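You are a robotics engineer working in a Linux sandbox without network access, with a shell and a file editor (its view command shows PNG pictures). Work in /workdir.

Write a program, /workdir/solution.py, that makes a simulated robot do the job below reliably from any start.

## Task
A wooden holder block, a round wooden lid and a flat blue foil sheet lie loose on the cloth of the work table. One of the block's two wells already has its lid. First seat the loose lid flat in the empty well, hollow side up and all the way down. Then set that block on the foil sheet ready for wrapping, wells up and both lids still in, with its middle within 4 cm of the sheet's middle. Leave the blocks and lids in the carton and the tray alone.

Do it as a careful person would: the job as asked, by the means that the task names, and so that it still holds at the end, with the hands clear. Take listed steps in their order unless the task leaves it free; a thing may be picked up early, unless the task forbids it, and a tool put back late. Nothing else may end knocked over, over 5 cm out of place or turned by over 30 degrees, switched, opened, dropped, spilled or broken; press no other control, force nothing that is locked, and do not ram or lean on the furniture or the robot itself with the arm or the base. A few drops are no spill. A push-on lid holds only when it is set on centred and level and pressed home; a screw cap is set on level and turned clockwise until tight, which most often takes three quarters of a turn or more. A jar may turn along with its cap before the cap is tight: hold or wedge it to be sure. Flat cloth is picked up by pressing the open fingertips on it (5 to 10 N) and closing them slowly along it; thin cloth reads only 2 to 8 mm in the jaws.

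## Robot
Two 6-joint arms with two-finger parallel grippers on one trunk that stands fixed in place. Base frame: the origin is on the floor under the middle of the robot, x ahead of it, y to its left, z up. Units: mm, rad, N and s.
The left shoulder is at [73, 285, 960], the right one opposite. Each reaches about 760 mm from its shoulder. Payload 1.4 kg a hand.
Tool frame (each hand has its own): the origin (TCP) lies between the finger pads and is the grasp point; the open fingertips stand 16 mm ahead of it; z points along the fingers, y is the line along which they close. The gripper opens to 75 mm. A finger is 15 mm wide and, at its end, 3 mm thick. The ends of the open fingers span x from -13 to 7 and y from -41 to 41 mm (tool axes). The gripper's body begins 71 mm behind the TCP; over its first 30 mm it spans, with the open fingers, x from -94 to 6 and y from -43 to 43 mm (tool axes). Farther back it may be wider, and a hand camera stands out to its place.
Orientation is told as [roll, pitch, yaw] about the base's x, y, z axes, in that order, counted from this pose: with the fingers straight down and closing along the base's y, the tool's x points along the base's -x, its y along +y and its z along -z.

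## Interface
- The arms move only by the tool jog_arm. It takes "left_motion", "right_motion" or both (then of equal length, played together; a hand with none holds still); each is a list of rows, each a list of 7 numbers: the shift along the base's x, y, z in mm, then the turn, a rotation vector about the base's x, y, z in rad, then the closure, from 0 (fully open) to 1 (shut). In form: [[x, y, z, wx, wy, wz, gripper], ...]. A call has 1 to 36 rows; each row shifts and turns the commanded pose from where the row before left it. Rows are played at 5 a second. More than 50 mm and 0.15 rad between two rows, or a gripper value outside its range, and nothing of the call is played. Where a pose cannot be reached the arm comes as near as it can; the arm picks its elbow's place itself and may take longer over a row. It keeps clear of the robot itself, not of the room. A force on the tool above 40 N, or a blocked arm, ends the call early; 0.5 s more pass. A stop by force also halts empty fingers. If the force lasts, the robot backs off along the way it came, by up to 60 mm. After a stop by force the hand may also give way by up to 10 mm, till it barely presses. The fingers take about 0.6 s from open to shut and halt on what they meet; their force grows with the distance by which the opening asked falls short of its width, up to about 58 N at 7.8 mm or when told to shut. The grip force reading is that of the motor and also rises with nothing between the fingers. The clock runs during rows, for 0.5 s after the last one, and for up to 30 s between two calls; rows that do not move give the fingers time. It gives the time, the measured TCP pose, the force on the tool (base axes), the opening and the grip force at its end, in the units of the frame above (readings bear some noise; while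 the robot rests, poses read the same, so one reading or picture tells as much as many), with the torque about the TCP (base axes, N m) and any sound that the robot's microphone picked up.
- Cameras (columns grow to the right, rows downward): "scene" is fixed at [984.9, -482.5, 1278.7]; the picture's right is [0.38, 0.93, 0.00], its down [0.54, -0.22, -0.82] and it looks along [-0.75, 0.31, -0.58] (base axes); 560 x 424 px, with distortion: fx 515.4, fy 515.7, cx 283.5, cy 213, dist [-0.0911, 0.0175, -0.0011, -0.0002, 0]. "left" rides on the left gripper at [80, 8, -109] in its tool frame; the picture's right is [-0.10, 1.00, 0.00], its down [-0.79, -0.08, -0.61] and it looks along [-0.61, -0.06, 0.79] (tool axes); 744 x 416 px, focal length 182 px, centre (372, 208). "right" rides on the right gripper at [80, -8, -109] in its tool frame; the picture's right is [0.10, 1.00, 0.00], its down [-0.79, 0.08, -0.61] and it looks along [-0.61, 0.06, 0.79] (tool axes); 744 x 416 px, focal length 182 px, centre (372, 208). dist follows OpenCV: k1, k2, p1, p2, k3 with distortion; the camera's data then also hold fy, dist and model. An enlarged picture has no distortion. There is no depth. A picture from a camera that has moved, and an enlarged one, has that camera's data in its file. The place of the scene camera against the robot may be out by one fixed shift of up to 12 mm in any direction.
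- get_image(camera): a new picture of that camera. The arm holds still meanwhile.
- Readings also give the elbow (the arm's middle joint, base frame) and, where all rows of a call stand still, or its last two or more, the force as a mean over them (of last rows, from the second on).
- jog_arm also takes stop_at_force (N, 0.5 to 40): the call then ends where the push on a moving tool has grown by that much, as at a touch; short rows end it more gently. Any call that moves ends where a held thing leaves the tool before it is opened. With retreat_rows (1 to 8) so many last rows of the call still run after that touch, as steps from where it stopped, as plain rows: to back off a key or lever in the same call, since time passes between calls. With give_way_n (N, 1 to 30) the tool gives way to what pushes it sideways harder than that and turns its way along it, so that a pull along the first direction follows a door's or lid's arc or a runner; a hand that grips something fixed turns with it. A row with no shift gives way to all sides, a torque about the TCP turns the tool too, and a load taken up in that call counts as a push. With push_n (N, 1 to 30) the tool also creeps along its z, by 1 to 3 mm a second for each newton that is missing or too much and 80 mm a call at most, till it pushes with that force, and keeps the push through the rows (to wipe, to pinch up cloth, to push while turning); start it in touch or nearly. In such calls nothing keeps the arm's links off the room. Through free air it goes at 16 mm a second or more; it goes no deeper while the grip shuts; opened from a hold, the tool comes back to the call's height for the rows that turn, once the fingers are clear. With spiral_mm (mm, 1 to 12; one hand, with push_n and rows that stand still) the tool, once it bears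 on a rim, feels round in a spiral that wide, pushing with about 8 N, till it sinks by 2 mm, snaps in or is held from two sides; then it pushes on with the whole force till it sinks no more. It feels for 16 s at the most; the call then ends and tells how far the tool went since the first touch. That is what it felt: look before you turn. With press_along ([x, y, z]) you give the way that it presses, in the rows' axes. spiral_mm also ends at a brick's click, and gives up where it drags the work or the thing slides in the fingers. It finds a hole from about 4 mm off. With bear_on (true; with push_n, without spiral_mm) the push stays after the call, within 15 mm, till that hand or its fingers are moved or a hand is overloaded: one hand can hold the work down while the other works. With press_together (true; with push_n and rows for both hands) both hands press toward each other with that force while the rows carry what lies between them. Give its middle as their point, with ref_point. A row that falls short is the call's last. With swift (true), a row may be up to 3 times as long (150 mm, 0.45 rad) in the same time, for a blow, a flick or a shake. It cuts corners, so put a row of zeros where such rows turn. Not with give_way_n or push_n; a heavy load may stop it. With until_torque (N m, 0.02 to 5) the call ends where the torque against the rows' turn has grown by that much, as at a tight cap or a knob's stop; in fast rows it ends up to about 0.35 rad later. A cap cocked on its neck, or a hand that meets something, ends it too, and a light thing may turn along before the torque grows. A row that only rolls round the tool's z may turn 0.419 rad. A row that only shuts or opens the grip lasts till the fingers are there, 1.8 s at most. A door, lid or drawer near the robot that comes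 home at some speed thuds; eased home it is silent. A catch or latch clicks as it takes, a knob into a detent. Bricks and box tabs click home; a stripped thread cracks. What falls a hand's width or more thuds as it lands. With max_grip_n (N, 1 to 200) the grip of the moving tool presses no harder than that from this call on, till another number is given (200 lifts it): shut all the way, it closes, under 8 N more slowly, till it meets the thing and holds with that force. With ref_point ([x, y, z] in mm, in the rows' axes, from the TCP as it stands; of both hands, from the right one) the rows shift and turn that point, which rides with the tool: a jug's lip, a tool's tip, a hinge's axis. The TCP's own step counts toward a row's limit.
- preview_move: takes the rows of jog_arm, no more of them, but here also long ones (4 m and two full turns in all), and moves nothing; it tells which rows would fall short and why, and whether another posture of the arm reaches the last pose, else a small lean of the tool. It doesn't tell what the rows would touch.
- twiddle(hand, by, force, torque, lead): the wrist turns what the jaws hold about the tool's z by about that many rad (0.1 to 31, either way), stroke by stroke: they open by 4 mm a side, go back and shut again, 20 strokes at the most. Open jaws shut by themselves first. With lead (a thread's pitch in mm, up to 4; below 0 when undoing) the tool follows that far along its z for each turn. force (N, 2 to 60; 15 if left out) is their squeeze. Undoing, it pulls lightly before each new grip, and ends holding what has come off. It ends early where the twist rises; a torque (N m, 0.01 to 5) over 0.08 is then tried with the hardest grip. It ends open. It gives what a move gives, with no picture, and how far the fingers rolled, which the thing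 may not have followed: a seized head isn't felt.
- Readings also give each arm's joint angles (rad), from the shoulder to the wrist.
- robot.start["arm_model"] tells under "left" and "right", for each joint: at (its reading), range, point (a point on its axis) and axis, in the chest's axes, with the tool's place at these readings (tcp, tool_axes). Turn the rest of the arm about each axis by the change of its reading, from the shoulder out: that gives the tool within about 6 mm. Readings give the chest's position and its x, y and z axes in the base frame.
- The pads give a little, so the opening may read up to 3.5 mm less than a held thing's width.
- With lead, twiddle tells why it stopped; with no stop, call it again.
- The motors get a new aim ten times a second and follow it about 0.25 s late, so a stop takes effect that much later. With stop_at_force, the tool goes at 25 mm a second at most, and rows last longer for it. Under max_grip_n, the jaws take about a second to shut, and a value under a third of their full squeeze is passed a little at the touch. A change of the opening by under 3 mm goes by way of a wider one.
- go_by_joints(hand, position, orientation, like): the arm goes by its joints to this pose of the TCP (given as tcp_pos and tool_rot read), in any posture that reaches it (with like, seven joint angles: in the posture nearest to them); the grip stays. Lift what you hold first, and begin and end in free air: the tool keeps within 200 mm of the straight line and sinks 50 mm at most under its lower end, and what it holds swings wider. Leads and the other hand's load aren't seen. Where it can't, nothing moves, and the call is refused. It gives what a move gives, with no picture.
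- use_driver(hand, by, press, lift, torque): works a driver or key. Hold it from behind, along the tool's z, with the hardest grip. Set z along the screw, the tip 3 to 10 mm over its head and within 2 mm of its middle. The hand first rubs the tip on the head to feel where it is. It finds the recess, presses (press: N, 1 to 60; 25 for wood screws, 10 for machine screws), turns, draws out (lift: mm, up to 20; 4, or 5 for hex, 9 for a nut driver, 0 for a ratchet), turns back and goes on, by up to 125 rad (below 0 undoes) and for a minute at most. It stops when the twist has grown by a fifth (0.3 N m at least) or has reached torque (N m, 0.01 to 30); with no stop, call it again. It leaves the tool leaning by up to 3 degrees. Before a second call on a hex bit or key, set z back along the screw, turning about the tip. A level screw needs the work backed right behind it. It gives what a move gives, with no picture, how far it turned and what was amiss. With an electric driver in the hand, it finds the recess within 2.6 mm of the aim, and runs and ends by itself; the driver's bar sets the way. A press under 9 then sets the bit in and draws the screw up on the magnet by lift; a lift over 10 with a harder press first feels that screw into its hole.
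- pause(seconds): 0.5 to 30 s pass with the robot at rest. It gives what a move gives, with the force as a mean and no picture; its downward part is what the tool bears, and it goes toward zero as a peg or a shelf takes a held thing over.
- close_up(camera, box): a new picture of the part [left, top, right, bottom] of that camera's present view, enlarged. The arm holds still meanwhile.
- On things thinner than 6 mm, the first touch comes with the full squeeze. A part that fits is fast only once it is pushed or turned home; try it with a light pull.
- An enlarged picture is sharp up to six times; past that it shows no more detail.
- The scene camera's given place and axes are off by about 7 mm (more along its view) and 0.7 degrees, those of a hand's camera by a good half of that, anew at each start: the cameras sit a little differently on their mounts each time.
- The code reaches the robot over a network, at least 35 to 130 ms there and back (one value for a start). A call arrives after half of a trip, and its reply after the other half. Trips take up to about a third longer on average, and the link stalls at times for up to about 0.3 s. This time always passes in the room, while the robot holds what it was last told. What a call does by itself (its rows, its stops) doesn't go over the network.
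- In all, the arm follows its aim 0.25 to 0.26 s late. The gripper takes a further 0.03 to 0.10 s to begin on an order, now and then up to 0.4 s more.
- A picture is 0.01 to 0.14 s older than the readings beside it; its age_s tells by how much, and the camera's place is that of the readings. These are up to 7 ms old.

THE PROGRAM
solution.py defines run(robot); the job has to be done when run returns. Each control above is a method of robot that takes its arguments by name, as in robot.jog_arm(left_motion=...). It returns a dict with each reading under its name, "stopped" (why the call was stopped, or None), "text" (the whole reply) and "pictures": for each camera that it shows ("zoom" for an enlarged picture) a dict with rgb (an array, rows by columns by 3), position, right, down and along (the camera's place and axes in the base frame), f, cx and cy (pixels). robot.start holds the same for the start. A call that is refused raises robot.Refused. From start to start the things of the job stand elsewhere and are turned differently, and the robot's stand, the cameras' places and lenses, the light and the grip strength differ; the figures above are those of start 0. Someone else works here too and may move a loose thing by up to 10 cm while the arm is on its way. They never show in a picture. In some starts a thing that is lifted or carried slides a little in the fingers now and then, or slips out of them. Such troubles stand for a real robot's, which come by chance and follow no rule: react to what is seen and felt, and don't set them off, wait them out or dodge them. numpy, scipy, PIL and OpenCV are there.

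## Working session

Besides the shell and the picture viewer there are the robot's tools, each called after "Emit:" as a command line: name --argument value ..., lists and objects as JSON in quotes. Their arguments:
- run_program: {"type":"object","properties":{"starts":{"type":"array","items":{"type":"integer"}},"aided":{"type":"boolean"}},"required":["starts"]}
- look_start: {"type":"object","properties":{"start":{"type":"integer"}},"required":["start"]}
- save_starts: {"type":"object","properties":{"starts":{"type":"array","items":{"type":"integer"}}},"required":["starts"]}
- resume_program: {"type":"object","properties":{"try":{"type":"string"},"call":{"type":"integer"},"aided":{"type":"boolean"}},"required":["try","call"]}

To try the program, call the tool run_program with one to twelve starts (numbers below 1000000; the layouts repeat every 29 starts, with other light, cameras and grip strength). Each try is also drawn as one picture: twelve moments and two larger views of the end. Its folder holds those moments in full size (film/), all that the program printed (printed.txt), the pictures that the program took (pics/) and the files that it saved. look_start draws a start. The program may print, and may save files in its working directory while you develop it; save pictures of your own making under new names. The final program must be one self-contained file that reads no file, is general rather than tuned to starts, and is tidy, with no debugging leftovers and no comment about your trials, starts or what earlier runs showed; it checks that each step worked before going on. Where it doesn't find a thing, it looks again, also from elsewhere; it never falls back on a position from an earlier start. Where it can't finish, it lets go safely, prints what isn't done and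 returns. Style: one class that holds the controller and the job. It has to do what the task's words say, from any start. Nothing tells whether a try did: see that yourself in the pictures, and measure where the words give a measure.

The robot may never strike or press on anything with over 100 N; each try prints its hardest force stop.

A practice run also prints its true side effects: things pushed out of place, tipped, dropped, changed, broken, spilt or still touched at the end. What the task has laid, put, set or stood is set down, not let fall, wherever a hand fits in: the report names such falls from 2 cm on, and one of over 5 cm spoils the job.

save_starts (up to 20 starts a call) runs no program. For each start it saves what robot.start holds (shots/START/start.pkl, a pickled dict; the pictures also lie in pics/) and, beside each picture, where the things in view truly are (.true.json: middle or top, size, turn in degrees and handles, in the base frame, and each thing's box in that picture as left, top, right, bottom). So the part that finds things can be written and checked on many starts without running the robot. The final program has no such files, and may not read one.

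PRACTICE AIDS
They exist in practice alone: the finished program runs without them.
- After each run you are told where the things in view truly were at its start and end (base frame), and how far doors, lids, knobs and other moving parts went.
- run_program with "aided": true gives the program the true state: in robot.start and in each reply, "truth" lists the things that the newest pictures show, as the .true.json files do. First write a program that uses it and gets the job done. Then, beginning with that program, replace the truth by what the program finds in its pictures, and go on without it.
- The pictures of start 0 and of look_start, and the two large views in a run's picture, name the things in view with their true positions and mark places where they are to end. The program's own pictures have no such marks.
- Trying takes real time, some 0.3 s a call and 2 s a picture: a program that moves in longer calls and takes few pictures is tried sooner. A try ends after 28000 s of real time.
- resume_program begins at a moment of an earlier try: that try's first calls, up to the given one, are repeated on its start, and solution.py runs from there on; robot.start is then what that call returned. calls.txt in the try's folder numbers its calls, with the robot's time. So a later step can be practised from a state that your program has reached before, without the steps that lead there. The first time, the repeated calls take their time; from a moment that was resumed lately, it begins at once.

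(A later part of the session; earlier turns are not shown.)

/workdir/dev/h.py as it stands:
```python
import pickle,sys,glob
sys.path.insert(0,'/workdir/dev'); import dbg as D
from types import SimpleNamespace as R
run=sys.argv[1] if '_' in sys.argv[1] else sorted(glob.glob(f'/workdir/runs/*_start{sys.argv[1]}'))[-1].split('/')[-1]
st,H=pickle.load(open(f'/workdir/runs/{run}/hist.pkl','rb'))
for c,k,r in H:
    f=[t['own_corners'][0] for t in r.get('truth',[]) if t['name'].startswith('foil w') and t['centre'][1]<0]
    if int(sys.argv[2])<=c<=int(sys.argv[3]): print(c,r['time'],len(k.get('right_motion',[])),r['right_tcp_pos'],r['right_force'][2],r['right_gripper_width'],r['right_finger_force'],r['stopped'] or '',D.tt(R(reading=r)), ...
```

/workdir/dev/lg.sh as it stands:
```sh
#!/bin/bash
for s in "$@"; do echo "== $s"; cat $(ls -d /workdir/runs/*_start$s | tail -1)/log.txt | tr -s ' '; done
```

View /workdir/runs/020_start101/film.png

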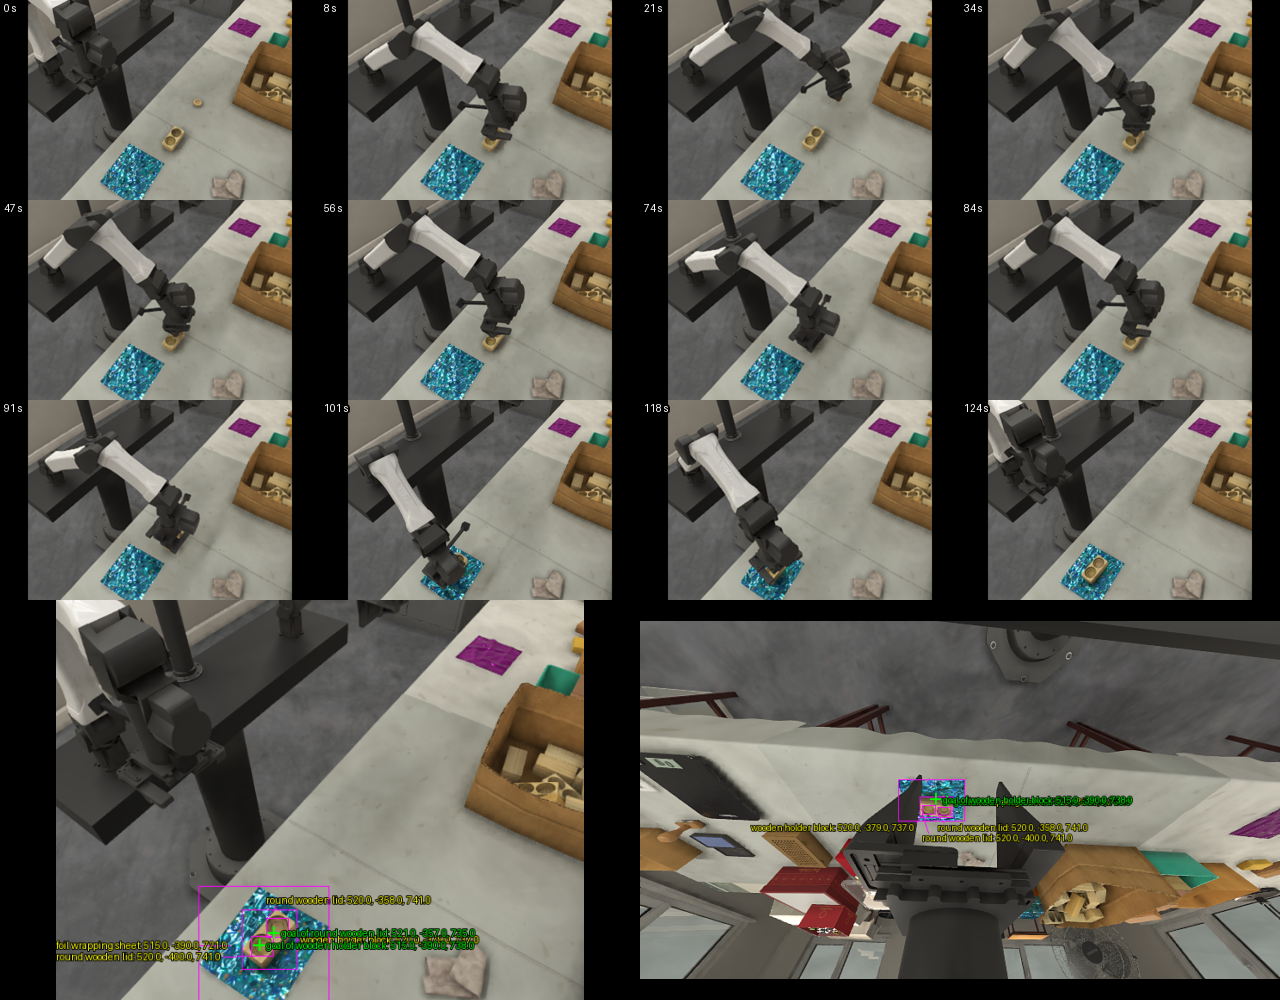

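```bash
cd /workdir && cp dev/job.py solution.py && ls dev/JAM 2>/dev/null; echo ok
```

```text
ok
```

Emit:
run_program --starts '[11,13,17,18,19,21,22,23,24,26,27,28]' --aided true

```text
start 11: the program crashed; ended at 52 s after 61 calls; force stops 0; side effects: none; picture: runs/021_start11/film.png
truly, at the start (base frame, mm): round wooden lid middle [552.0, -72.0, 725.0], turned 51.0 degrees; block top [565.0, -279.0, 735.0], turned -90.0 degrees; wooden holder block middle [565.0, -300.0, 736.0], turned -90.0 degrees; foil wrapping sheet middle [515.0, -490.0, 721.0], its own corners [[430.0, -405.0, 720.0], [441.0, -581.0, 722.0], [599.0, -575.0, 720.0], [590.0, -396.0, 720.0]], 100% lying open; round wooden lid middle [565.0, -322.0, 740.0], turned -90.0 degrees; foil wrapping sheet middle [510.0, 650.0, 721.0], its own corners [[438.0, 745.0, 721.0], [425.0, 566.0, 720.0], [584.0, 555.0, 720.0], [595.0, 733.0, 721.0]], 100% lying open
truly, at the end (base frame, mm): round wooden lid middle [566.0, -277.0, 740.0], turned 31.0 degrees; block top [566.0, -277.0, 735.0], turned -91.0 degrees; wooden holder block middle [566.0, -299.0, 736.0], turned -91.0 degrees; foil wrapping sheet middle [515.0, -490.0, 721.0], its own corners [[430.0, -405.0, 720.0], [441.0, -581.0, 722.0], [599.0, -575.0, 720.0], [590.0, -396.0, 720.0]], 100% lying open; round wooden lid middle [565.0, -320.0, 740.0], turned -91.0 degrees; dusting rag middle [824.0, -344.0, 727.0], its own corners [[794.0, -391.0, 730.0], [771.0, -381.0, 722.0], [814.0, -323.0, 731.0], [801.0, -299.0, 721.0]], 32% lying open; tape strip middle [686.0, -585.0, 786.0], turned -91.0 degrees; tape strip middle [685.0, -636.0, 786.0], turned -91.0 degrees; tape roll middle [760.0, -612.0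, 782.0], turned to 0.0 degrees (shut 0.0, open 360.0); tape dispenser middle [766.0, -612.0, 756.0], turned -91.0 degrees; wooden holder block middle [825.0, 45.0, 770.0], turned -174.0 degrees
truly, parts that move: tape roll turns from 0 (shut) to 360 (open) degrees: 0 at the start, 0 to 0 on the way, 0 at the end
Traceback (most recent call last):
  File "solution.py", line 785, in run
    Job(robot).run()
    ~~~~~~~~~~~~~~^^
  File "solution.py", line 778, in run
    self.let_go()
    ~~~~~~~~~~~^^
  File "solution.py", line 618, in let_go
    self.rise_to(80)
    ~~~~~~~~~~~~^^^^
  File "solution.py", line 530, in rise_to
    self.move(pos + UP * (self.table_z + height - lowest[2]), rot, step=12 if self.load else 20)
    ~~~~~~~~~^^^^^^^^^^^^^^^^^^^^^^^^^^^^^^^^^^^^^^^^^^^^^^^^^^^^^^^^^^^^^^^^^^^^^^^^^^^^^^^^^^^
  File "solution.py", line 149, in move
    raise RuntimeError("the place is out of reach")
RuntimeError: the place is out of reach

start 13: the program ran to its end; ended at 91 s after 81 calls; force stops 0; side effects: none; picture: runs/021_start13/film.png
truly, at the start (base frame, mm): round wooden lid middle [467.0, -25.0, 725.0], turned -64.0 degrees; block top [565.0, -179.0, 735.0], turned -90.0 degrees; wooden holder block middle [565.0, -200.0, 736.0], turned -90.0 degrees; foil wrapping sheet middle [515.0, -390.0, 721.0], its own corners [[430.0, -305.0, 720.0], [441.0, -481.0, 722.0], [599.0, -475.0, 720.0], [590.0, -296.0, 720.0]], 100% lying open; round wooden lid middle [565.0, -222.0, 740.0], turned -90.0 degrees; foil wrapping sheet middle [510.0, 750.0, 721.0], its own corners [[438.0, 845.0, 721.0], [425.0, 666.0, 720.0], [584.0, 655.0, 720.0], [595.0, 833.0, 721.0]], 100% lying open; wooden holder block middle [735.0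, 275.0, 741.0], turned -82.0 degrees
truly, at the end (base frame, mm): round wooden lid middle [516.0, -352.0, 741.0], turned -79.0 degrees; block top [516.0, -352.0, 735.0], turned -91.0 degrees; wooden holder block middle [516.0, -373.0, 737.0], turned -91.0 degrees; foil wrapping sheet middle [515.0, -390.0, 721.0], its own corners [[430.0, -305.0, 720.0], [440.0, -482.0, 721.0], [600.0, -475.0, 720.0], [590.0, -296.0, 720.0]], 100% lying open; round wooden lid middle [516.0, -394.0, 741.0], turned -90.0 degrees
truly, parts that move: tape roll turns from 0 (shut) to 360 (open) degrees: 0 at the start, 0 to 0 on the way, 0 at the end; gift box lid turns from 0 (shut) to 100 (open) degrees: -0 at the start, -0 to -0 on the way, -0 at the end; near storage box clip turns from 0 (shut) to 70 (open) degrees: 0 at the start, 0 to 0 on the way, 0 at the end
Done calls 81 t 91.2

start 17: the program ran to its end; ended at 94 s after 96 calls; force stops 0; side effects: none; picture: runs/021_start17/film.png
truly, at the start (base frame, mm): round wooden lid middle [455.0, -59.0, 725.0], turned 89.0 degrees; block top [515.0, -229.0, 735.0], turned -90.0 degrees; wooden holder block middle [515.0, -250.0, 736.0], turned -90.0 degrees; foil wrapping sheet middle [465.0, -440.0, 721.0], its own corners [[380.0, -355.0, 720.0], [391.0, -531.0, 722.0], [549.0, -525.0, 720.0], [540.0, -346.0, 720.0]], 100% lying open; round wooden lid middle [515.0, -272.0, 740.0], turned -90.0 degrees; long unfinished wooden box middle [695.0, 450.0, 749.0], turned -90.0 degrees; wooden holder block middle [685.0, 225.0, 741.0], turned -82.0 degrees; foil wrapping sheet middle [460.0, 700.0, 721.0], its own corners [[388.0, 795.0, 721.0], [374.0, 616.0, 720.0], [534.0, 605.0, 720.0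], [545.0, 783.0, 721.0]], 100% lying open; square unfinished wooden box middle [778.0, 408.0, 806.0], turned -90.0 degrees; low unfinished wooden box middle [774.0, 508.0, 806.0], turned -90.0 degrees; square unfinished wooden box middle [778.0, 408.0, 751.0], turned -90.0 degrees; tape strip middle [636.0, -535.0, 786.0], turned -91.0 degrees; low unfinished wooden box middle [774.0, 508.0, 751.0], turned -90.0 degrees; wooden holder block middle [783.0, 311.0, 741.0], turned -178.0 degrees; wooden holder block middle [774.0, 265.0, 741.0], turned -179.0 degrees; tape strip middle [636.0, -586.0, 786.0], turned -91.0 degrees
truly, at the end (base frame, mm): round wooden lid middle [468.0, -423.0, 741.0], turned 67.0 degrees; block top [468.0, -422.0, 735.0], turned -91.0 degrees; wooden holder block middle [467.0, -444.0, 737.0], turned -91.0 degrees; foil wrapping sheet middle [465.0, -440.0, 721.0], its own corners [[381.0, -355.0, 720.0], [391.0, -532.0, 721.0], [550.0, -526.0, 720.0], [540.0, -346.0, 720.0]], 100% lying open; round wooden lid middle [468.0, -465.0, 741.0], turned -91.0 degrees; tape strip middle [636.0, -535.0, 786.0], turned -91.0 degrees
truly, parts that move: tape roll turns from 0 (shut) to 360 (open) degrees: 0 at the start, 0 to 0 on the way, 0 at the end; gift box lid turns from 0 (shut) to 100 (open) degrees: -0 at the start, -0 to -0 on the way, -0 at the end; near storage box clip turns from 0 (shut) to 70 (open) degrees: 0 at the start, 0 to 0 on the way, 0 at the end
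Setback: the block has slid in the fingers|Setback: stopped in row 2 (right hand): the held thing left the tool; |Done calls 96 t 94.4

start 18: the program ran to its end; ended at 85 s after 84 calls; force stops 0; side effects: none; picture: runs/021_start18/film.png
truly, at the start (base frame, mm): round wooden lid middle [473.0, -7.0, 725.0], turned -121.0 degrees; block top [465.0, -229.0, 735.0], turned -90.0 degrees; wooden holder block middle [465.0, -250.0, 736.0], turned -90.0 degrees; foil wrapping sheet middle [415.0, -440.0, 721.0], its own corners [[330.0, -355.0, 720.0], [341.0, -531.0, 722.0], [499.0, -525.0, 720.0], [490.0, -346.0, 720.0]], 100% lying open; round wooden lid middle [465.0, -272.0, 740.0], turned -90.0 degrees; tape strip middle [586.0, -535.0, 786.0], turned -91.0 degrees; long unfinished wooden box middle [645.0, 450.0, 749.0], turned -90.0 degrees; tape strip middle [585.0, -586.0, 786.0], turned -91.0 degrees; square unfinished wooden box middle [728.0, 408.0, 806.0], turned -90.0 degrees; tape roll middle [660.0, -562.0, 782.0], turned to 0.0 degrees (shut 0.0, open 360.0); low unfinished wooden box middle [724.0, 508.0, 806.0], turned -90.0 degrees; square unfinished wooden box middle [728.0, 408.0, 751.0], turned -90.0 degrees; foil wrapping sheet middle [410.0, 700.0, 721.0], its own corners [[338.0, 795.0, 721.0], [325.0, 616.0, 720.0], [484.0, 605.0, 720.0], [495.0, 783.0, 721.0]], 100% lying open; tape dispenser middle [666.0, -562.0, 756.0], turned -91.0 degrees; dusting rag middle [724.0, -294.0, 727.0], its own corners [[694.0, -341.0, 730.0], [671.0, -331.0, 722.0], [714.0, -273.0, 731.0], [701.0, -249.0, 721.0]], 32% lying open; wooden holder block middle [707.0, 143.0, 761.0], turned -167.0 degrees
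truly, at the end (base frame, mm): round wooden lid middle [417.0, -408.0, 741.0], turned -150.0 degrees; block top [416.0, -408.0, 735.0], turned -91.0 degrees; wooden holder block middle [416.0, -429.0, 737.0], turned -91.0 degrees; foil wrapping sheet middle [415.0, -440.0, 721.0], its own corners [[331.0, -355.0, 720.0], [340.0, -532.0, 721.0], [500.0, -525.0, 720.0], [490.0, -347.0, 720.0]], 100% lying open; round wooden lid middle [415.0, -450.0, 741.0], turned -90.0 degrees; tape strip middle [586.0, -535.0, 786.0], turned -91.0 degrees; tape strip middle [585.0, -586.0, 786.0], turned -91.0 degrees; long unfinished wooden box middle [645.0, 450.0, 749.0], turned -90.0 degrees
truly, parts that move: tape roll turns from 0 (shut) to 360 (open) degrees: 0 at the start, 0 to 0 on the way, 0 at the end; gift box lid turns from 0 (shut) to 100 (open) degrees: -0 at the start, -0 to -0 on the way, -0 at the end
Done calls 84 t 84.7

start 19: the program ran to its end; ended at 79 s after 82 calls; force stops 0; side effects: none; picture: runs/021_start19/film.png
truly, at the start (base frame, mm): round wooden lid middle [439.0, -20.0, 725.0], turned -121.0 degrees; block top [465.0, -229.0, 735.0], turned -90.0 degrees; wooden holder block middle [465.0, -250.0, 736.0], turned -90.0 degrees; foil wrapping sheet middle [415.0, -440.0, 721.0], its own corners [[330.0, -355.0, 720.0], [341.0, -531.0, 722.0], [499.0, -525.0, 720.0], [490.0, -346.0, 720.0]], 100% lying open; round wooden lid middle [465.0, -272.0, 740.0], turned -90.0 degrees; long unfinished wooden box middle [645.0, 450.0, 749.0], turned -90.0 degrees; square unfinished wooden box middle [728.0, 408.0, 806.0], turned -90.0 degrees; low unfinished wooden box middle [724.0, 508.0, 806.0], turned -90.0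 degrees; square unfinished wooden box middle [728.0, 408.0, 751.0], turned -90.0 degrees; foil wrapping sheet middle [410.0, 700.0, 721.0], its own corners [[338.0, 795.0, 721.0], [325.0, 616.0, 720.0], [484.0, 605.0, 720.0], [495.0, 783.0, 721.0]], 100% lying open; low unfinished wooden box middle [724.0, 508.0, 751.0], turned -90.0 degrees; tape strip middle [586.0, -535.0, 786.0], turned -91.0 degrees; tape strip middle [585.0, -586.0, 786.0], turned -91.0 degrees; unfinished wooden box middle [802.0, 507.0, 823.0], turned -90.0 degrees; wooden holder block middle [797.0, 287.0, 747.0], turned -102.0 degrees; plastic basket middle [799.0, 463.0, 770.0], turned -90.0 degrees
truly, at the end (base frame, mm): round wooden lid middle [415.0, -419.0, 741.0], turned -144.0 degrees; block top [416.0, -418.0, 735.0], turned -88.0 degrees; wooden holder block middle [416.0, -440.0, 737.0], turned -88.0 degrees; foil wrapping sheet middle [415.0, -440.0, 721.0], its own corners [[329.0, -355.0, 720.0], [341.0, -533.0, 721.0], [500.0, -524.0, 720.0], [489.0, -345.0, 720.0]], 100% lying open; round wooden lid middle [417.0, -462.0, 741.0], turned -85.0 degrees; tape strip middle [586.0, -535.0, 786.0], turned -91.0 degrees; long unfinished wooden box middle [645.0, 450.0, 749.0], turned -90.0 degrees; tape strip middle [585.0, -586.0, 786.0], turned -91.0 degrees
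truly, parts that move: tape roll turns from 0 (shut) to 360 (open) degrees: 0 at the start, 0 to 0 on the way, 0 at the end; gift box lid turns from 0 (shut) to 100 (open) degrees: -0 at the start, -0 to -0 on the way, -0 at the end; near storage box clip turns from 0 (shut) to 70 (open) degrees: 0 at the start, 0 to 0 on the way, 0 at the end
Done calls 82 t 79.2

start 21: the program ran to its end; ended at 94 s after 89 calls; force stops 0; side effects: none; picture: runs/021_start21/film.png
truly, at the start (base frame, mm): round wooden lid middle [349.0, -135.0, 725.0], turned 63.0 degrees; block top [465.0, -229.0, 735.0], turned -90.0 degrees; wooden holder block middle [465.0, -250.0, 736.0], turned -90.0 degrees; foil wrapping sheet middle [415.0, -440.0, 721.0], its own corners [[330.0, -355.0, 720.0], [341.0, -531.0, 722.0], [499.0, -525.0, 720.0], [490.0, -346.0, 720.0]], 100% lying open; round wooden lid middle [465.0, -272.0, 740.0], turned -90.0 degrees; tape strip middle [586.0, -535.0, 786.0], turned -91.0 degrees; tape strip middle [586.0, -586.0, 786.0], turned -91.0 degrees; tape roll middle [660.0, -561.0, 782.0], turned to 0.0 degrees (shut 0.0, open 360.0)
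truly, at the end (base frame, mm): round wooden lid middle [419.0, -414.0, 741.0], turned 54.0 degrees; block top [418.0, -414.0, 735.0], turned -91.0 degrees; wooden holder block middle [418.0, -435.0, 737.0], turned -91.0 degrees; foil wrapping sheet middle [415.0, -440.0, 721.0], its own corners [[330.0, -355.0, 720.0], [341.0, -532.0, 721.0], [500.0, -525.0, 720.0], [490.0, -346.0, 720.0]], 100% lying open; round wooden lid middle [417.0, -457.0, 741.0], turned -92.0 degrees; tape strip middle [586.0, -535.0, 786.0], turned -91.0 degrees; tape strip middle [586.0, -586.0, 786.0], turned -91.0 degrees
truly, parts that move: tape roll turns from 0 (shut) to 360 (open) degrees: 0 at the start, 0 to 0 on the way, 0 at the end; gift box lid turns from 0 (shut) to 100 (open) degrees: -0 at the start, -0 to -0 on the way, -0 at the end; near storage box clip turns from 0 (shut) to 70 (open) degrees: 0 at the start, 0 to 0 on the way, 0 at the end
Setback: the lid is no longer where it was seen|Done calls 89 t 94.2

start 22: the program ran to its end; ended at 82 s after 86 calls; force stops 0; side effects: none; picture: runs/021_start22/film.png
truly, at the start (base frame, mm): round wooden lid middle [474.0, -94.0, 725.0], turned 59.0 degrees; block top [565.0, -229.0, 735.0], turned -90.0 degrees; wooden holder block middle [565.0, -250.0, 736.0], turned -90.0 degrees; foil wrapping sheet middle [515.0, -440.0, 721.0], its own corners [[430.0, -355.0, 720.0], [441.0, -531.0, 722.0], [599.0, -525.0, 720.0], [590.0, -346.0, 720.0]], 100% lying open; round wooden lid middle [565.0, -272.0, 740.0], turned -90.0 degrees
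truly, at the end (base frame, mm): round wooden lid middle [519.0, -403.0, 741.0], turned 42.0 degrees; block top [519.0, -403.0, 735.0], turned -89.0 degrees; wooden holder block middle [519.0, -425.0, 737.0], turned -89.0 degrees; foil wrapping sheet middle [515.0, -440.0, 721.0], its own corners [[430.0, -355.0, 720.0], [440.0, -532.0, 721.0], [599.0, -525.0, 720.0], [590.0, -347.0, 720.0]], 100% lying open; round wooden lid middle [520.0, -446.0, 741.0], turned -89.0 degrees
truly, parts that move: tape roll turns from 0 (shut) to 360 (open) degrees: 0 at the start, 0 to 0 on the way, 0 at the end; gift box lid turns from 0 (shut) to 100 (open) degrees: -0 at the start, -0 to -0 on the way, -0 at the end; near storage box clip turns from 0 (shut) to 70 (open) degrees: 0 at the start, 0 to 0 on the way, 0 at the end
Setback: the block has slid in the fingers|Done calls 86 t 82.3

start 23: the program ran to its end; ended at 77 s after 80 calls; force stops 0; side effects: none; picture: runs/021_start23/film.png
truly, at the start (base frame, mm): round wooden lid middle [471.0, -118.0, 725.0], turned -141.0 degrees; block top [515.0, -229.0, 735.0], turned -90.0 degrees; wooden holder block middle [515.0, -250.0, 736.0], turned -90.0 degrees; foil wrapping sheet middle [465.0, -440.0, 721.0], its own corners [[380.0, -355.0, 720.0], [391.0, -531.0, 722.0], [549.0, -525.0, 720.0], [540.0, -346.0, 720.0]], 100% lying open; round wooden lid middle [515.0, -272.0, 740.0], turned -90.0 degrees
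truly, at the end (base frame, mm): round wooden lid middle [469.0, -415.0, 741.0], turned -158.0 degrees; block top [469.0, -415.0, 735.0], turned -92.0 degrees; wooden holder block middle [468.0, -437.0, 737.0], turned -92.0 degrees; foil wrapping sheet middle [465.0, -440.0, 721.0], its own corners [[380.0, -355.0, 720.0], [391.0, -533.0, 721.0], [550.0, -525.0, 720.0], [540.0, -346.0, 720.0]], 100% lying open; round wooden lid middle [467.0, -458.0, 741.0], turned -92.0 degrees; tape strip middle [636.0, -535.0, 786.0], turned -91.0 degrees
truly, parts that move: tape roll turns from 0 (shut) to 360 (open) degrees: 0 at the start, 0 to 0 on the way, 0 at the end; gift box lid turns from 0 (shut) to 100 (open) degrees: -0 at the start, -0 to -0 on the way, -0 at the end; near storage box clip turns from 0 (shut) to 70 (open) degrees: 0 at the start, 0 to 0 on the way, 0 at the end
Done calls 80 t 76.9

start 24: the program ran to its end; ended at 224 s after 217 calls; force stops 0; side effects: block tipped; disc tipped; disc was pushed out of place; picture: runs/021_start24/film.png
truly, at the start (base frame, mm): round wooden lid middle [409.0, -168.0, 725.0], turned -176.0 degrees; block top [465.0, -229.0, 735.0], turned -90.0 degrees; wooden holder block middle [465.0, -250.0, 736.0], turned -90.0 degrees; foil wrapping sheet middle [415.0, -440.0, 721.0], its own corners [[330.0, -355.0, 720.0], [341.0, -531.0, 722.0], [499.0, -525.0, 720.0], [490.0, -346.0, 720.0]], 100% lying open; round wooden lid middle [465.0, -272.0, 740.0], turned -90.0 degrees; tape strip middle [586.0, -535.0, 786.0], turned -91.0 degrees; tape strip middle [586.0, -586.0, 786.0], turned -91.0 degrees; tape roll middle [660.0, -561.0, 782.0], turned to 0.0 degrees (shut 0.0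, open 360.0); tape dispenser middle [666.0, -562.0, 756.0], turned -91.0 degrees
truly, at the end (base frame, mm): round wooden lid middle [371.0, -418.0, 726.0], turned 12.0 degrees; block top [417.0, -416.0, 743.0], turned -87.0 degrees; wooden holder block middle [416.0, -437.0, 743.0], turned -87.0 degrees; foil wrapping sheet middle [416.0, -440.0, 721.0], its own corners [[331.0, -355.0, 720.0], [341.0, -532.0, 721.0], [501.0, -525.0, 720.0], [490.0, -346.0, 720.0]], 100% lying open; round wooden lid middle [374.0, -464.0, 726.0], turned -107.0 degrees; tape strip middle [586.0, -535.0, 786.0], turned -91.0 degrees; tape strip middle [586.0, -586.0, 786.0], turned -91.0 degrees
truly, parts that move: tape roll turns from 0 (shut) to 360 (open) degrees: 0 at the start, 0 to 0 on the way, 0 at the end; gift box lid turns from 0 (shut) to 100 (open) degrees: -0 at the start, -0 to -0 on the way, -0 at the end; near storage box clip turns from 0 (shut) to 70 (open) degrees: 0 at the start, 0 to 0 on the way, 0 at the end
Setback: stopped in row 8 (right hand): the held thing left the tool; |Setback: the block is no longer where it was seen|Setback: the block is not to be seen|Setback: the block is not to be seen|Setback: the block is not to be seen|Setback: the block is not to be seen|Setback: the block is not to be seen|Setback: the block is not to be seen|NOT DONE calls 217 t 223.7

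start 26: the program ran to its end; ended at 76 s after 82 calls; force stops 0; side effects: none; picture: runs/021_start26/film.png
truly, at the start (base frame, mm): round wooden lid middle [543.0, -198.0, 725.0], turned 57.0 degrees; block top [465.0, -229.0, 735.0], turned -90.0 degrees; wooden holder block middle [465.0, -250.0, 736.0], turned -90.0 degrees; foil wrapping sheet middle [415.0, -440.0, 721.0], its own corners [[330.0, -355.0, 720.0], [341.0, -531.0, 722.0], [499.0, -525.0, 720.0], [490.0, -346.0, 720.0]], 100% lying open; round wooden lid middle [465.0, -272.0, 740.0], turned -90.0 degrees; tape strip middle [586.0, -535.0, 786.0], turned -91.0 degrees; tape strip middle [585.0, -586.0, 786.0], turned -91.0 degrees
truly, at the end (base frame, mm): round wooden lid middle [417.0, -419.0, 741.0], turned 58.0 degrees; block top [416.0, -419.0, 735.0], turned -88.0 degrees; wooden holder block middle [417.0, -440.0, 737.0], turned -88.0 degrees; foil wrapping sheet middle [415.0, -440.0, 721.0], its own corners [[331.0, -355.0, 720.0], [340.0, -532.0, 721.0], [500.0, -526.0, 720.0], [490.0, -346.0, 720.0]], 100% lying open; round wooden lid middle [418.0, -462.0, 741.0], turned -88.0 degrees; tape strip middle [586.0, -535.0, 786.0], turned -91.0 degrees; tape strip middle [585.0, -586.0, 786.0], turned -91.0 degrees
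truly, parts that move: tape roll turns from 0 (shut) to 360 (open) degrees: 0 at the start, 0 to 0 on the way, 0 at the end; gift box lid turns from 0 (shut) to 100 (open) degrees: -0 at the start, -0 to -0 on the way, -0 at the end; near storage box clip turns from 0 (shut) to 70 (open) degrees: 0 at the start, 0 to 0 on the way, 0 at the end
Done calls 82 t 76.4

start 27: the program ran to its end; ended at 93 s after 91 calls; force stops 0; side effects: none; picture: runs/021_start27/film.png
truly, at the start (base frame, mm): round wooden lid middle [596.0, -80.0, 725.0], turned 176.0 degrees; block top [565.0, -179.0, 735.0], turned -90.0 degrees; wooden holder block middle [565.0, -200.0, 736.0], turned -90.0 degrees; foil wrapping sheet middle [515.0, -390.0, 721.0], its own corners [[430.0, -305.0, 720.0], [441.0, -481.0, 722.0], [599.0, -475.0, 720.0], [590.0, -296.0, 720.0]], 100% lying open; round wooden lid middle [565.0, -222.0, 740.0], turned -90.0 degrees; tape strip middle [686.0, -485.0, 786.0], turned -91.0 degrees; tape strip middle [686.0, -536.0, 786.0], turned -91.0 degrees
truly, at the end (base frame, mm): round wooden lid middle [512.0, -360.0, 741.0], turned 169.0 degrees; block top [512.0, -360.0, 735.0], turned -91.0 degrees; wooden holder block middle [511.0, -381.0, 737.0], turned -91.0 degrees; foil wrapping sheet middle [515.0, -390.0, 721.0], its own corners [[430.0, -305.0, 720.0], [441.0, -482.0, 721.0], [600.0, -475.0, 720.0], [590.0, -296.0, 720.0]], 100% lying open; round wooden lid middle [511.0, -402.0, 741.0], turned -93.0 degrees
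truly, parts that move: tape roll turns from 0 (shut) to 360 (open) degrees: 0 at the start, 0 to 0 on the way, 0 at the end; gift box lid turns from 0 (shut) to 100 (open) degrees: -0 at the start, -0 to -0 on the way, -0 at the end
Done calls 91 t 93.3

start 28: the program ran to its end; ended at 77 s after 80 calls; force stops 0; side effects: none; picture: runs/021_start28/film.png
truly, at the start (base frame, mm): round wooden lid middle [417.0, -130.0, 725.0], turned -88.0 degrees; block top [565.0, -229.0, 735.0], turned -90.0 degrees; wooden holder block middle [565.0, -250.0, 736.0], turned -90.0 degrees; foil wrapping sheet middle [515.0, -440.0, 721.0], its own corners [[430.0, -355.0, 720.0], [441.0, -531.0, 722.0], [599.0, -525.0, 720.0], [590.0, -346.0, 720.0]], 100% lying open; round wooden lid middle [565.0, -272.0, 740.0], turned -90.0 degrees; tape strip middle [686.0, -535.0, 786.0], turned -91.0 degrees; tape strip middle [685.0, -586.0, 786.0], turned -91.0 degrees
truly, at the end (base frame, mm): round wooden lid middle [521.0, -413.0, 741.0], turned -107.0 degrees; block top [521.0, -412.0, 735.0], turned -91.0 degrees; wooden holder block middle [521.0, -434.0, 737.0], turned -91.0 degrees; foil wrapping sheet middle [515.0, -440.0, 721.0], its own corners [[430.0, -355.0, 720.0], [441.0, -533.0, 721.0], [600.0, -525.0, 720.0], [590.0, -346.0, 720.0]], 100% lying open; round wooden lid middle [520.0, -455.0, 741.0], turned -91.0 degrees
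truly, parts that move: tape roll turns from 0 (shut) to 360 (open) degrees: 0 at the start, 0 to 0 on the way, 0 at the end; gift box lid turns from 0 (shut) to 100 (open) degrees: -0 at the start, -0 to -0 on the way, -0 at the end; near storage box clip turns from 0 (shut) to 70 (open) degrees: 0 at the start, 0 to 0 on the way, 0 at the end
Done calls 80 t 76.5
```

```bash
cd /workdir && dev/lg.sh 11 | tail -32; dev/lg.sh 24 | sed -n '28,75p'
```

```text
c44 open 38.4 [ 565.7 -281.5 765. ] lid[566, -278, 740]t0 ock[566, -300, 736]t0
c45 open 39.3 [ 565.7 -281.7 765. ] lid[566, -277, 740]t0 ock[566, -299, 736]t0
c45 released lid[566, -277, 740]t0 ock[566, -299, 736]t0
c50 block [ 566.4 -302.6 715.5] [-0. 0.1] 0.91 seen [ 565.5 -303.2 715.2] lid[566, -277, 740]t0 ock[566, -299, 736]t0
c50 open 0.94
c50 lid? [21.9 -0.4 12. 5.7 0. ] h13.9 0.65
c50 open 1.00
c50 lid? [-21.9 -0.4 14. 0. 0. ] h14.0 0.81
c51 foil scene [ 516. -494.1] [172. 184.9]
c53 miss [ 6.6 1.4 -43.9] 0.97
c55 miss [ 1.9 0.4 -12.7] 0.95
c57 miss [-0.9 0.2 -2.5] 0.97
c59 miss [6.3 0.7 7.7] 0.88
c61 miss [8.5 1.1 6.1] 0.88
Setback: the place is out of reach
c61 lid[566, -277, 740]t0 ock[566, -299, 736]t0
Setback: the place is out of reach
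c61 lid[566, -277, 740]t0 ock[566, -299, 736]t0
Setback: the place is out of reach
c61 lid[566, -277, 740]t0 ock[566, -299, 736]t0
Setback: the place is out of reach
c61 lid[566, -277, 740]t0 ock[566, -299, 736]t0
Setback: the place is out of reach
c61 lid[566, -277, 740]t0 ock[566, -299, 736]t0
Setback: the place is out of reach
c61 lid[566, -277, 740]t0 ock[566, -299, 736]t0
Setback: the place is out of reach
c61 lid[566, -277, 740]t0 ock[566, -299, 736]t0
Setback: the place is out of reach
c61 lid[566, -277, 740]t0 ock[566, -299, 736]t0
Setback: the place is out of reach
c61 lid[566, -277, 740]t0 ock[566, -299, 736]t0
c39 open 36.2 [ 469.7 -228.3 770.2] lid[466, -228, 740]t0 ock[466, -250, 736]t0
c39 released lid[466, -228, 740]t0 ock[466, -250, 736]t0
c44 block [ 467. -250.2 720.6] [ 0.1 -0.1] 0.90 seen [ 467.7 -249.7 719.9] lid[466, -228, 740]t0 ock[466, -250, 736]t0
c44 open 1.00
c44 lid? [21.1 -0.4 13. 0. 0. ] h13.0 0.90
c44 open 1.00
c44 lid? [-21.9 -0.4 14. 0. 0. ] h14.0 0.96
c45 foil scene [ 416. -438.] [163.7 183.8]
c47 miss [ 1.4 5.7 -46.8] 0.98
c49 miss [ -2. 0.1 -13.8] 0.98
c51 miss [-0.4 -0.8 -2.5] 0.95
c53 miss [ 0.8 -0.4 1. ] 0.97
c55 load [-5.4 0.1 25.2] [ 0.4 -0.7] 0.92 44.6
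c57 load [-5.4 0. 25.3] [ 0.4 -0.4] 0.92 44.6
c58 STOPPED stopped in row 8 (right hand): the held thing left the tool; the commanded pose is now the measured one
Setback: stopped in row 8 (right hand): the held thing left the tool; the commanded pose is now the measured one
c58 lid[461, -258, 740]t0 ock[460, -279, 736]t0
c59 down [ 443.3 -340.4 738.4] [3.1, 0.9, 1.7] lid[461, -258, 740]t0 ock[460, -279, 736]t0
c60 down [ 441.5 -339.8 730.1] [2.4, 0.7, 0.4] lid[461, -258, 740]t0 ock[460, -279, 736]t0
c61 down [ 440.8 -339.7 725.3] [-0.5, -1.0, 2.7] lid[461, -258, 740]t0 ock[460, -279, 736]t0
c62 down [ 440.8 -339.2 725.1] [-1.3, -0.6, 2.9] lid[461, -258, 740]t0 ock[460, -279, 736]t0
c64 open 61.8 [ 440.4 -345.2 751. ] lid[461, -258, 740]t0 ock[460, -279, 736]t0
c65 open 63.1 [ 441.1 -345. 751.3] lid[461, -258, 740]t0 ock[460, -279, 736]t0
c66 open 63.9 [ 440.5 -345. 751.8] lid[461, -258, 740]t0 ock[460, -279, 736]t0
c69 search block scene [ 460. -278. 720.8] 0.96
c70 found [ 460.6 -276.8 720.7] 0.94
c73 block [ 460.3 -278.4 720.4] [ 0.1 -0.1] 0.88 seen [ 460.6 -276.8 720.7] lid[461, -258, 740]t0 ock[460, -279, 736]t0
c73 open 1.00
c73 lid? [21.1 -0.4 15. 0. 0. ] h15.0 0.92
c73 open 1.00
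c73 lid? [-21.9 -0.4 15. 0. 0. ] h15.0 0.95
c74 foil scene [ 415.6 -438.6] [162.9 182.9]
c76 miss [ 3.1 4.2 -47.7] 0.99
c78 miss [ -2.5 -0.8 -16.1] 0.98
c80 miss [-2.1 -0.7 -5.1] 0.94
c82 miss [-1.4 -0.7 -1.6] 0.99
c84 load [-4.6 -0. 27. ] [ 0.4 -0.6] 0.91 44.6
c86 load [-4.6 -0. 27.1] [ 0.7 -0.4] 0.94 44.6
c88 foil scene [ 418.2 -438.3] [160.4 183.8]
c89 load [-4.4 -0.1 26.8] [0.1 0.2] 0.89 44.6
c90 down [ 411.6 -435. 731.7] [-0.7, -0.3, 0.9] lid[411, -414, 750]t0 ock[411, -435, 746]t0
c91 down [ 409.8 -435.9 725.1] [-1.7, 0.7, 1.9] lid[410, -414, 744]t1 ock[409, -435, 740]t1
c92 down [ 411.6 -436. 722. ] [0.8, -0.7, 1.7] lid[412, -414, 741]t0 ock[411, -435, 737]t0
c93 down [ 411.7 -435.9 721.6] [-1.2, 0.6, 4.6] lid[412, -414, 741]t0 ock[411, -435, 737]t0
c95 open 94.3 [ 412.1 -439.8 749. ] lid[394, -417, 741]t97 ock[417, -438, 743]t90
c96 open 95.1 [ 412.1 -439.8 749. ] lid[393, -418, 741]t99 ock[417, -438, 743]t90
c97 open 96.0 [ 412.1 -439.8 749. ] lid[392, -418, 741]t102 ock[417, -438, 743]t90
c97 set lid[392, -418, 741]t102 ock[417, -438, 743]t90
```

View /workdir/runs/021_start24/film.png

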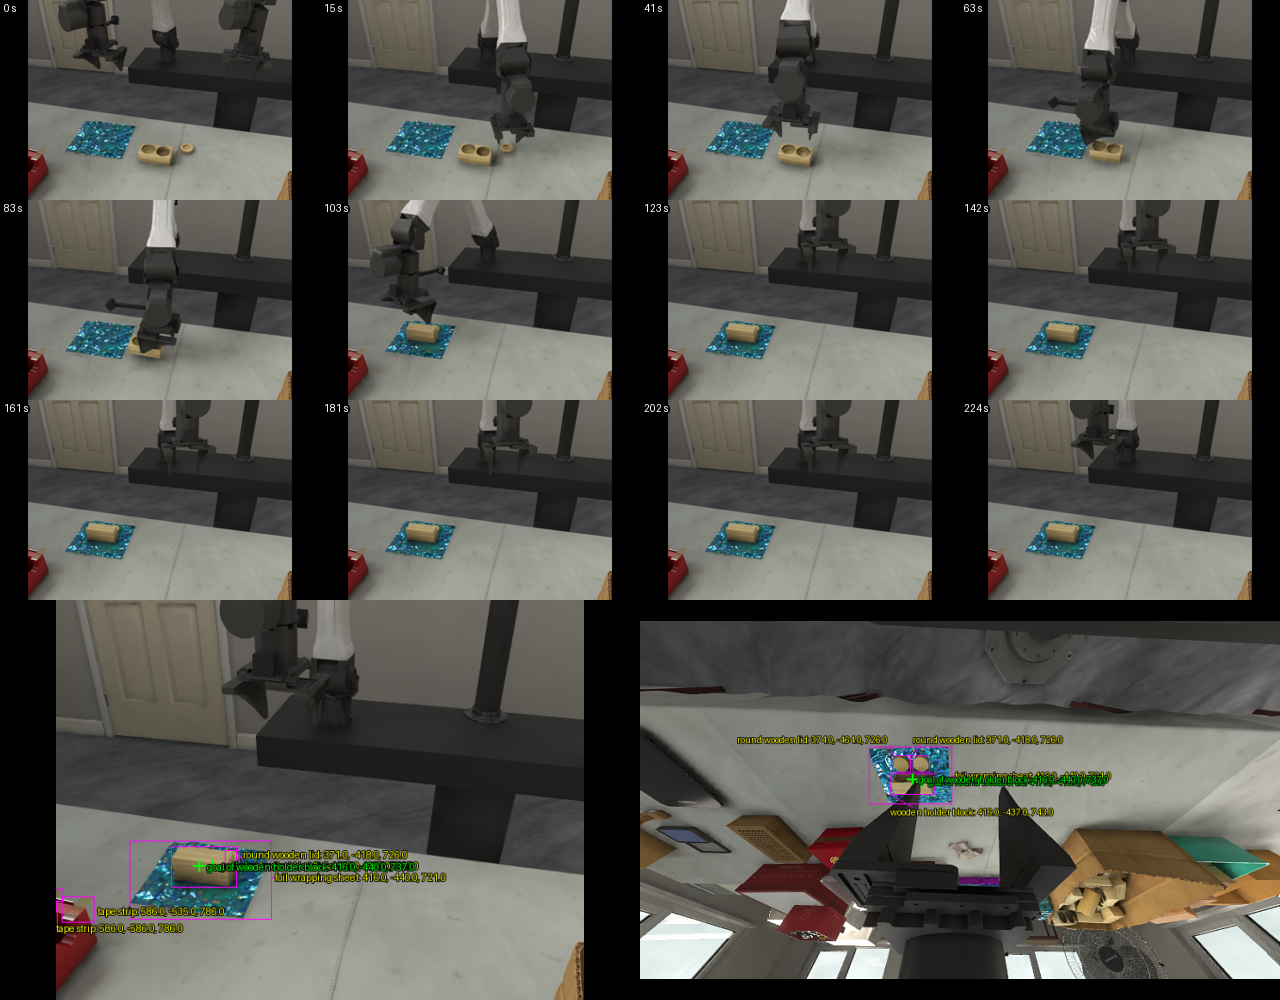

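```bash
cd /workdir && python3 dev/h.py 24 54 67; python3 dev/h.py 24 83 98; python3 dev/h.py 11 50 61; python3 - <<'E'
import pickle
st,H=pickle.load(open('/workdir/runs/021_start24/hist.pkl','rb'))
for c,k,r in H:
    if c in (58,94,95): print(c,k,'\n',r['text'][:900],'\n')
st,H=pickle.load(open('/workdir/runs/021_start11/hist.pkl','rb'))
import numpy as np
print(np.round(st['arm_model']['right']['range'],2))
for c,k,r in H:
    if c >=52: print(c,np.round(np.sum(k['right_motion'],0),3),r['right_joint angles'],r['right_tool_rot'], r['text'][:200].replace('\n','|'))
E
```

```text
54 50.5 1 [468.3, -251.2, 746.1] 0.5 44.6 27.6  lid[466, -228, 741]t0 ock[466, -250, 737]t0 [330.0, -355.0, 720.0]
56 52.2 5 [468.8, -251.8, 767.0] -3.0 44.6 27.2  lid[466, -228, 761]t0 ock[466, -250, 757]t0 [330.0, -355.0, 720.0]
58 54.5 13 [441.7, -345.1, 770.4] -0.2 13.6 0.0 stopped in row 8 (right hand): the held thing left the tool; the commanded pose is now the measured one lid[461, -258, 740]t0 ock[460, -279, 736]t0 [330.0, -355.0, 720.0]
59 56.3 6 [443.2, -345.5, 763.7] 1.7 0.0 32.8  lid[461, -258, 740]t0 ock[460, -279, 736]t0 [330.0, -355.0, 720.0]
60 57.7 4 [441.6, -344.9, 755.4] 0.4 0.0 33.0  lid[461, -258, 740]t0 ock[460, -279, 736]t0 [330.0, -355.0, 720.0]
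61 59.1 4 [440.9, -344.8, 750.6] 2.7 0.0 32.8  lid[461, -258, 740]t0 ock[460, -279, 736]t0 [330.0, -355.0, 720.0]
62 60.0 2 [440.9, -344.3, 750.4] 2.9 0.0 32.6  lid[461, -258, 740]t0 ock[460, -279, 736]t0 [330.0, -355.0, 720.0]
63 61.0 2 [440.2, -344.8, 751.0] -0.6 0.0 32.9  lid[461, -258, 740]t0 ock[460, -279, 736]t0 [330.0, -355.0, 720.0]
64 61.8 1 [440.4, -345.2, 751.0] -0.5 1.9 0.1  lid[461, -258, 740]t0 ock[460, -279, 736]t0 [330.0, -355.0, 720.0]
65 63.1 1 [441.1, -345.0, 751.3] 0.0 5.9 0.0  lid[461, -258, 740]t0 ock[460, -279, 736]t0 [330.0, -355.0, 720.0]
66 63.9 1 [440.5, -345.0, 751.8] -1.0 10.8 0.1  lid[461, -258, 740]t0 ock[460, -279, 736]t0 [330.0, -355.0, 720.0]
67 65.7 6 [440.6, -345.5, 812.4] -1.5 10.8 0.0  lid[461, -258, 740]t0 ock[460, -279, 736]t0 [330.0, -355.0, 720.0]
83 81.6 1 [462.7, -281.0, 747.8] 2.5 44.6 27.0  lid[461, -258, 740]t0 ock[461, -279, 736]t0 [330.0, -355.0, 720.0]
85 83.2 5 [461.8, -280.7, 767.9] -4.1 44.6 27.3  lid[460, -258, 760]t1 ock[459, -279, 756]t1 [330.0, -355.0, 720.0]
87 86.1 11 [412.6, -441.0, 768.2] -2.7 44.6 27.0  lid[412, -415, 760]t0 ock[412, -436, 756]t0 [330.0, -355.0, 720.0]
90 88.3 7 [411.8, -439.1, 758.6] 0.9 44.6 27.1  lid[411, -414, 750]t0 ock[411, -435, 746]t0 [330.0, -355.0, 720.0]
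91 89.7 4 [410.1, -440.0, 752.0] 1.9 44.6 27.1  lid[410, -414, 744]t1 ock[409, -435, 740]t1 [330.0, -355.0, 720.0]
92 91.1 4 [411.8, -440.1, 748.9] 1.7 44.6 26.9  lid[412, -414, 741]t0 ock[411, -435, 737]t0 [331.0, -355.0, 720.0]
93 92.1 2 [411.9, -440.0, 748.5] 4.6 44.6 26.9  lid[412, -414, 741]t0 ock[411, -435, 737]t0 [331.0, -355.0, 720.0]
94 93.1 2 [412.2, -439.6, 749.0] 0.1 44.6 27.0  lid[412, -415, 741]t0 ock[411, -436, 737]t0 [331.0, -355.0, 720.0]
95 94.3 1 [412.1, -439.8, 749.0] -0.3 48.4 0.1  lid[394, -417, 741]t97 ock[417, -438, 743]t90 [331.0, -355.0, 720.0]
96 95.1 1 [412.1, -439.8, 749.0] -0.2 51.5 0.2  lid[393, -418, 741]t99 ock[417, -438, 743]t90 [331.0, -355.0, 720.0]
97 96.0 1 [412.1, -439.8, 749.0] 0.1 55.5 0.0  lid[392, -418, 741]t102 ock[417, -438, 743]t90 [331.0, -355.0, 720.0]
98 97.8 6 [409.5, -439.7, 812.4] -2.0 55.5 0.0  lid[371, -418, 726]t180 ock[416, -437, 743]t90 [331.0, -355.0, 720.0]
58 {'right_motion': [[-4.766158148519208, -16.910509055148662, -0.06470625407006952, -0.0027536455224605127, 0.0003406732853351163, -0.00042158179486581306, 1.0], [-4.766158148519208, -16.910509055148662, -0.06470625407006952, -0.0027536455224605127, 0.0003406732853351163, -0.00042158179486581306, 1.0], [-4.766158148519208, -16.910509055148662, -0.06470625407006952, -0.0027536455224605127, 0.0003406732853351163, -0.00042158179486581306, 1.0], [-4.766158148519208, -16.910509055148662, -0.06470625407006952, -0.0027536455224605127, 0.0003406732853351163, -0.00042158179486581306, 1.0], [-4.766158148519208, -16.910509055148662, -0.06470625407006952, -0.0027536455224605127, 0.0003406732853351163, -0.00042158179486581306, 1.0], [-4.766158148519208, -16.910509055148662, -0.06470625407006952, -0.0027536455224605127, 0.0003406732853351163, -0.00042158179486581306, 1.0],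 [-4.766158148519208, -16.910509055148662, -0.06470625407006952, -0.0027536455224605127, 0.0003406732853351163, -0.00042158179486581306, 1.0], [-4.766158148519208, -16.910509055148662, -0.06470625407006952, -0.0027536455224605127, 0.0003406732853351163, -0.00042158179486581306, 1.0], [-4.766158148519208, -16.910509055148662, -0.06470625407006952, -0.0027536455224605127, 0.0003406732853351163, -0.00042158179486581306, 1.0], [-4.766158148519208, -16.910509055148662, -0.06470625407006952, -0.0027536455224605127, 0.0003406732853351163, -0.00042158179486581306, 1.0], [-4.766158148519208, -16.910509055148662, -0.06470625407006952, -0.0027536455224605127, 0.0003406732853351163, -0.00042158179486581306, 1.0], [-1.9064632594076834, -6.7642036220594655, -0.02588250162802781, -0.0011014582089842052, 0.00013626931413404653, -0.00016863271794632524, 1.0], [-0.47661581485192084, -1.6910509055148664, -0.006470625407006952, -0.0002753645522460513, 3.406732853351163e-05, -4.215817948658131e-05, 1.0]]} 
 time: 54.5
left_tcp_pos: [287.9, 330.3, 960.3]
left_tool_rot: [0.012, -0.005, -0.002]
left_force: [-0.5, -0.8, -0.6]
left_torque: [0.01, 0.01, 0.02]
left_gripper_width: 75.0
left_finger_force: 0.0
left_joint angles: [-0.105, 0.003, 0.0, 1.901, 1.232, 1.581, -0.106]
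left_elbow: [81.0, 302.1, 1223.9]
right_tcp_pos: [441.7, -345.1, 770.4]
right_tool_rot: [-0.025, 0.03, 1.608]
right_force: [-4.2, -1.2, -0.2]
right_torque: [0.04, -0.04, 0.05]
right_gripper_width: 13.6
right_finger_force: 0.0
right_joint angles: [0.01, 0.651, 0.0, 1.854, 0.614, 1.6, -1.599]
right_elbow: [239.9, -297.9, 1169.9]
right joints allow a turn about the tool's z of: [3.84, -0.349]
chest position: [-0.0, -0.1, 960.0]
chest axes: [[1.0, -0.0001, 0.0], [0.0001, 1.0, 0.0], [0.0, 0.0, 1.0]]
stopped in row 8 (right hand): the held thing left the tool; the commanded pose is now the measured one 

94 {'right_motion': [[3.0808590401472697, 0.6644951237774895, 6.622757881794334, -6.98051187484555e-05, -0.00890454400295715, 0.0013904839903358295, 1.0], [0.6161718080294539, 0.13289902475549792, 1.3245515763588667, -1.3961023749691101e-05, -0.0017809088005914303, 0.00027809679806716593, 1.0]]} 
 time: 93.1
left_tcp_pos: [287.9, 330.3, 960.3]
left_tool_rot: [0.01, -0.005, -0.002]
left_force: [0.5, -0.7, 0.0]
left_torque: [-0.01, 0.03, -0.01]
left_gripper_width: 75.0
left_finger_force: 0.1
left_joint angles: [-0.105, 0.003, 0.0, 1.901, 1.232, 1.581, -0.106]
left_elbow: [81.0, 302.1, 1223.9]
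right_tcp_pos: [412.2, -439.6, 749.0]
right_tool_rot: [-0.005, 0.037, 1.628]
right_force: [0.2, 0.4, 0.1]
right_torque: [0.06, -0.04, 0.02]
right_gripper_width: 44.6
right_finger_force: 27.0
right_joint angles: [-0.253, 0.663, 0.0, 1.946, 0.515, 1.604, -1.881]
right_elbow: [237.0, -346.2, 1167.9]
right joints allow a turn about the tool's z of: [4.014, -0.175]
chest position: [-0.0, 0.0, 960.0]
chest axes: [[1.0, 0.0, 0.0], [0.0, 1.0, 0.0], [0.0, 0.0, 1.0]] 

95 {'right_motion': [[0.0, 0.0, 0.0, 0.0, 0.0, 0.0, 0.3786666666666666]]} 
 time: 94.3
left_tcp_pos: [287.9, 330.3, 960.3]
left_tool_rot: [0.01, -0.005, -0.002]
left_force: [0.0, -0.1, 0.1]
left_mean force: [-0.04, -0.03, -0.07]
left_torque: [0.0, 0.01, -0.02]
left_gripper_width: 75.0
left_finger_force: 0.0
left_joint angles: [-0.105, 0.003, 0.0, 1.901, 1.232, 1.581, -0.106]
left_elbow: [81.0, 302.1, 1223.9]
right_tcp_pos: [412.1, -439.8, 749.0]
right_tool_rot: [-0.007, 0.037, 1.628]
right_force: [-0.6, 0.9, -0.3]
right_mean force: [-0.89, 0.23, -0.03]
right_torque: [0.0, -0.05, 0.03]
right_gripper_width: 48.4
right_finger_force: 0.1
right_joint angles: [-0.253, 0.663, 0.0, 1.946, 0.515, 1.604, -1.881]
right_elbow: [237.0, -346.2, 1167.9]
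right joints allow a turn about the tool's z of: [4.014, -0.175]
chest position: [-0.0, 0.0, 960.0]
chest axes: [[1.0, 0.0, 0.0], [0.0, 1.0, 0.0], [0.0, 0.0, 1.0]] 
Traceback (most recent call last):
  File "/workdir/dev/h.py", line 5, in <module>
    st,H=pickle.load(open(f'/workdir/runs/{run}/hist.pkl','rb'))
                     ~~~~^^^^^^^^^^^^^^^^^^^^^^^^^^^^^^^^^^^^^^
FileNotFoundError: [Errno 2] No such file or directory: '/workdir/runs/021_start11/hist.pkl'
Traceback (most recent call last):
  File "<stdin>", line 5, in <module>
FileNotFoundError: [Errno 2] No such file or directory: '/workdir/runs/021_start11/hist.pkl'
```

```bash
cd /workdir && sed -n 90,98p runs/021_start24/calls.txt | cut -c1-200; ls runs/021_start24/film; cat > solution.py <<'E'
import sys; sys.path.insert(0, "/workdir/dev"); import dbg as D
from types import SimpleNamespace as R
def run(robot):
    print(robot.start['time'], robot.start['right_gripper_width'], D.tt(R(reading=robot.start)))
    r=robot.jog_arm(right_motion=[[0.0]*6+[0.3786666666666666]])
    print(r['time'], r['right_gripper_width'], D.tt(R(reading=r)))
    print(r['text'][-300:])
E
```

```text
90 88.3 s jog_arm
91 89.7 s jog_arm
92 91.1 s jog_arm
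93 92.1 s jog_arm
94 93.1 s jog_arm
95 94.3 s jog_arm
96 95.1 s jog_arm
97 96.0 s jog_arm
98 97.8 s jog_arm
00_0s.png
01_15s.png
02_41s.png
03_63s.png
04_83s.png
05_103s.png
06_123s.png
07_142s.png
08_161s.png
09_181s.png
10_202s.png
11_224s.png
```

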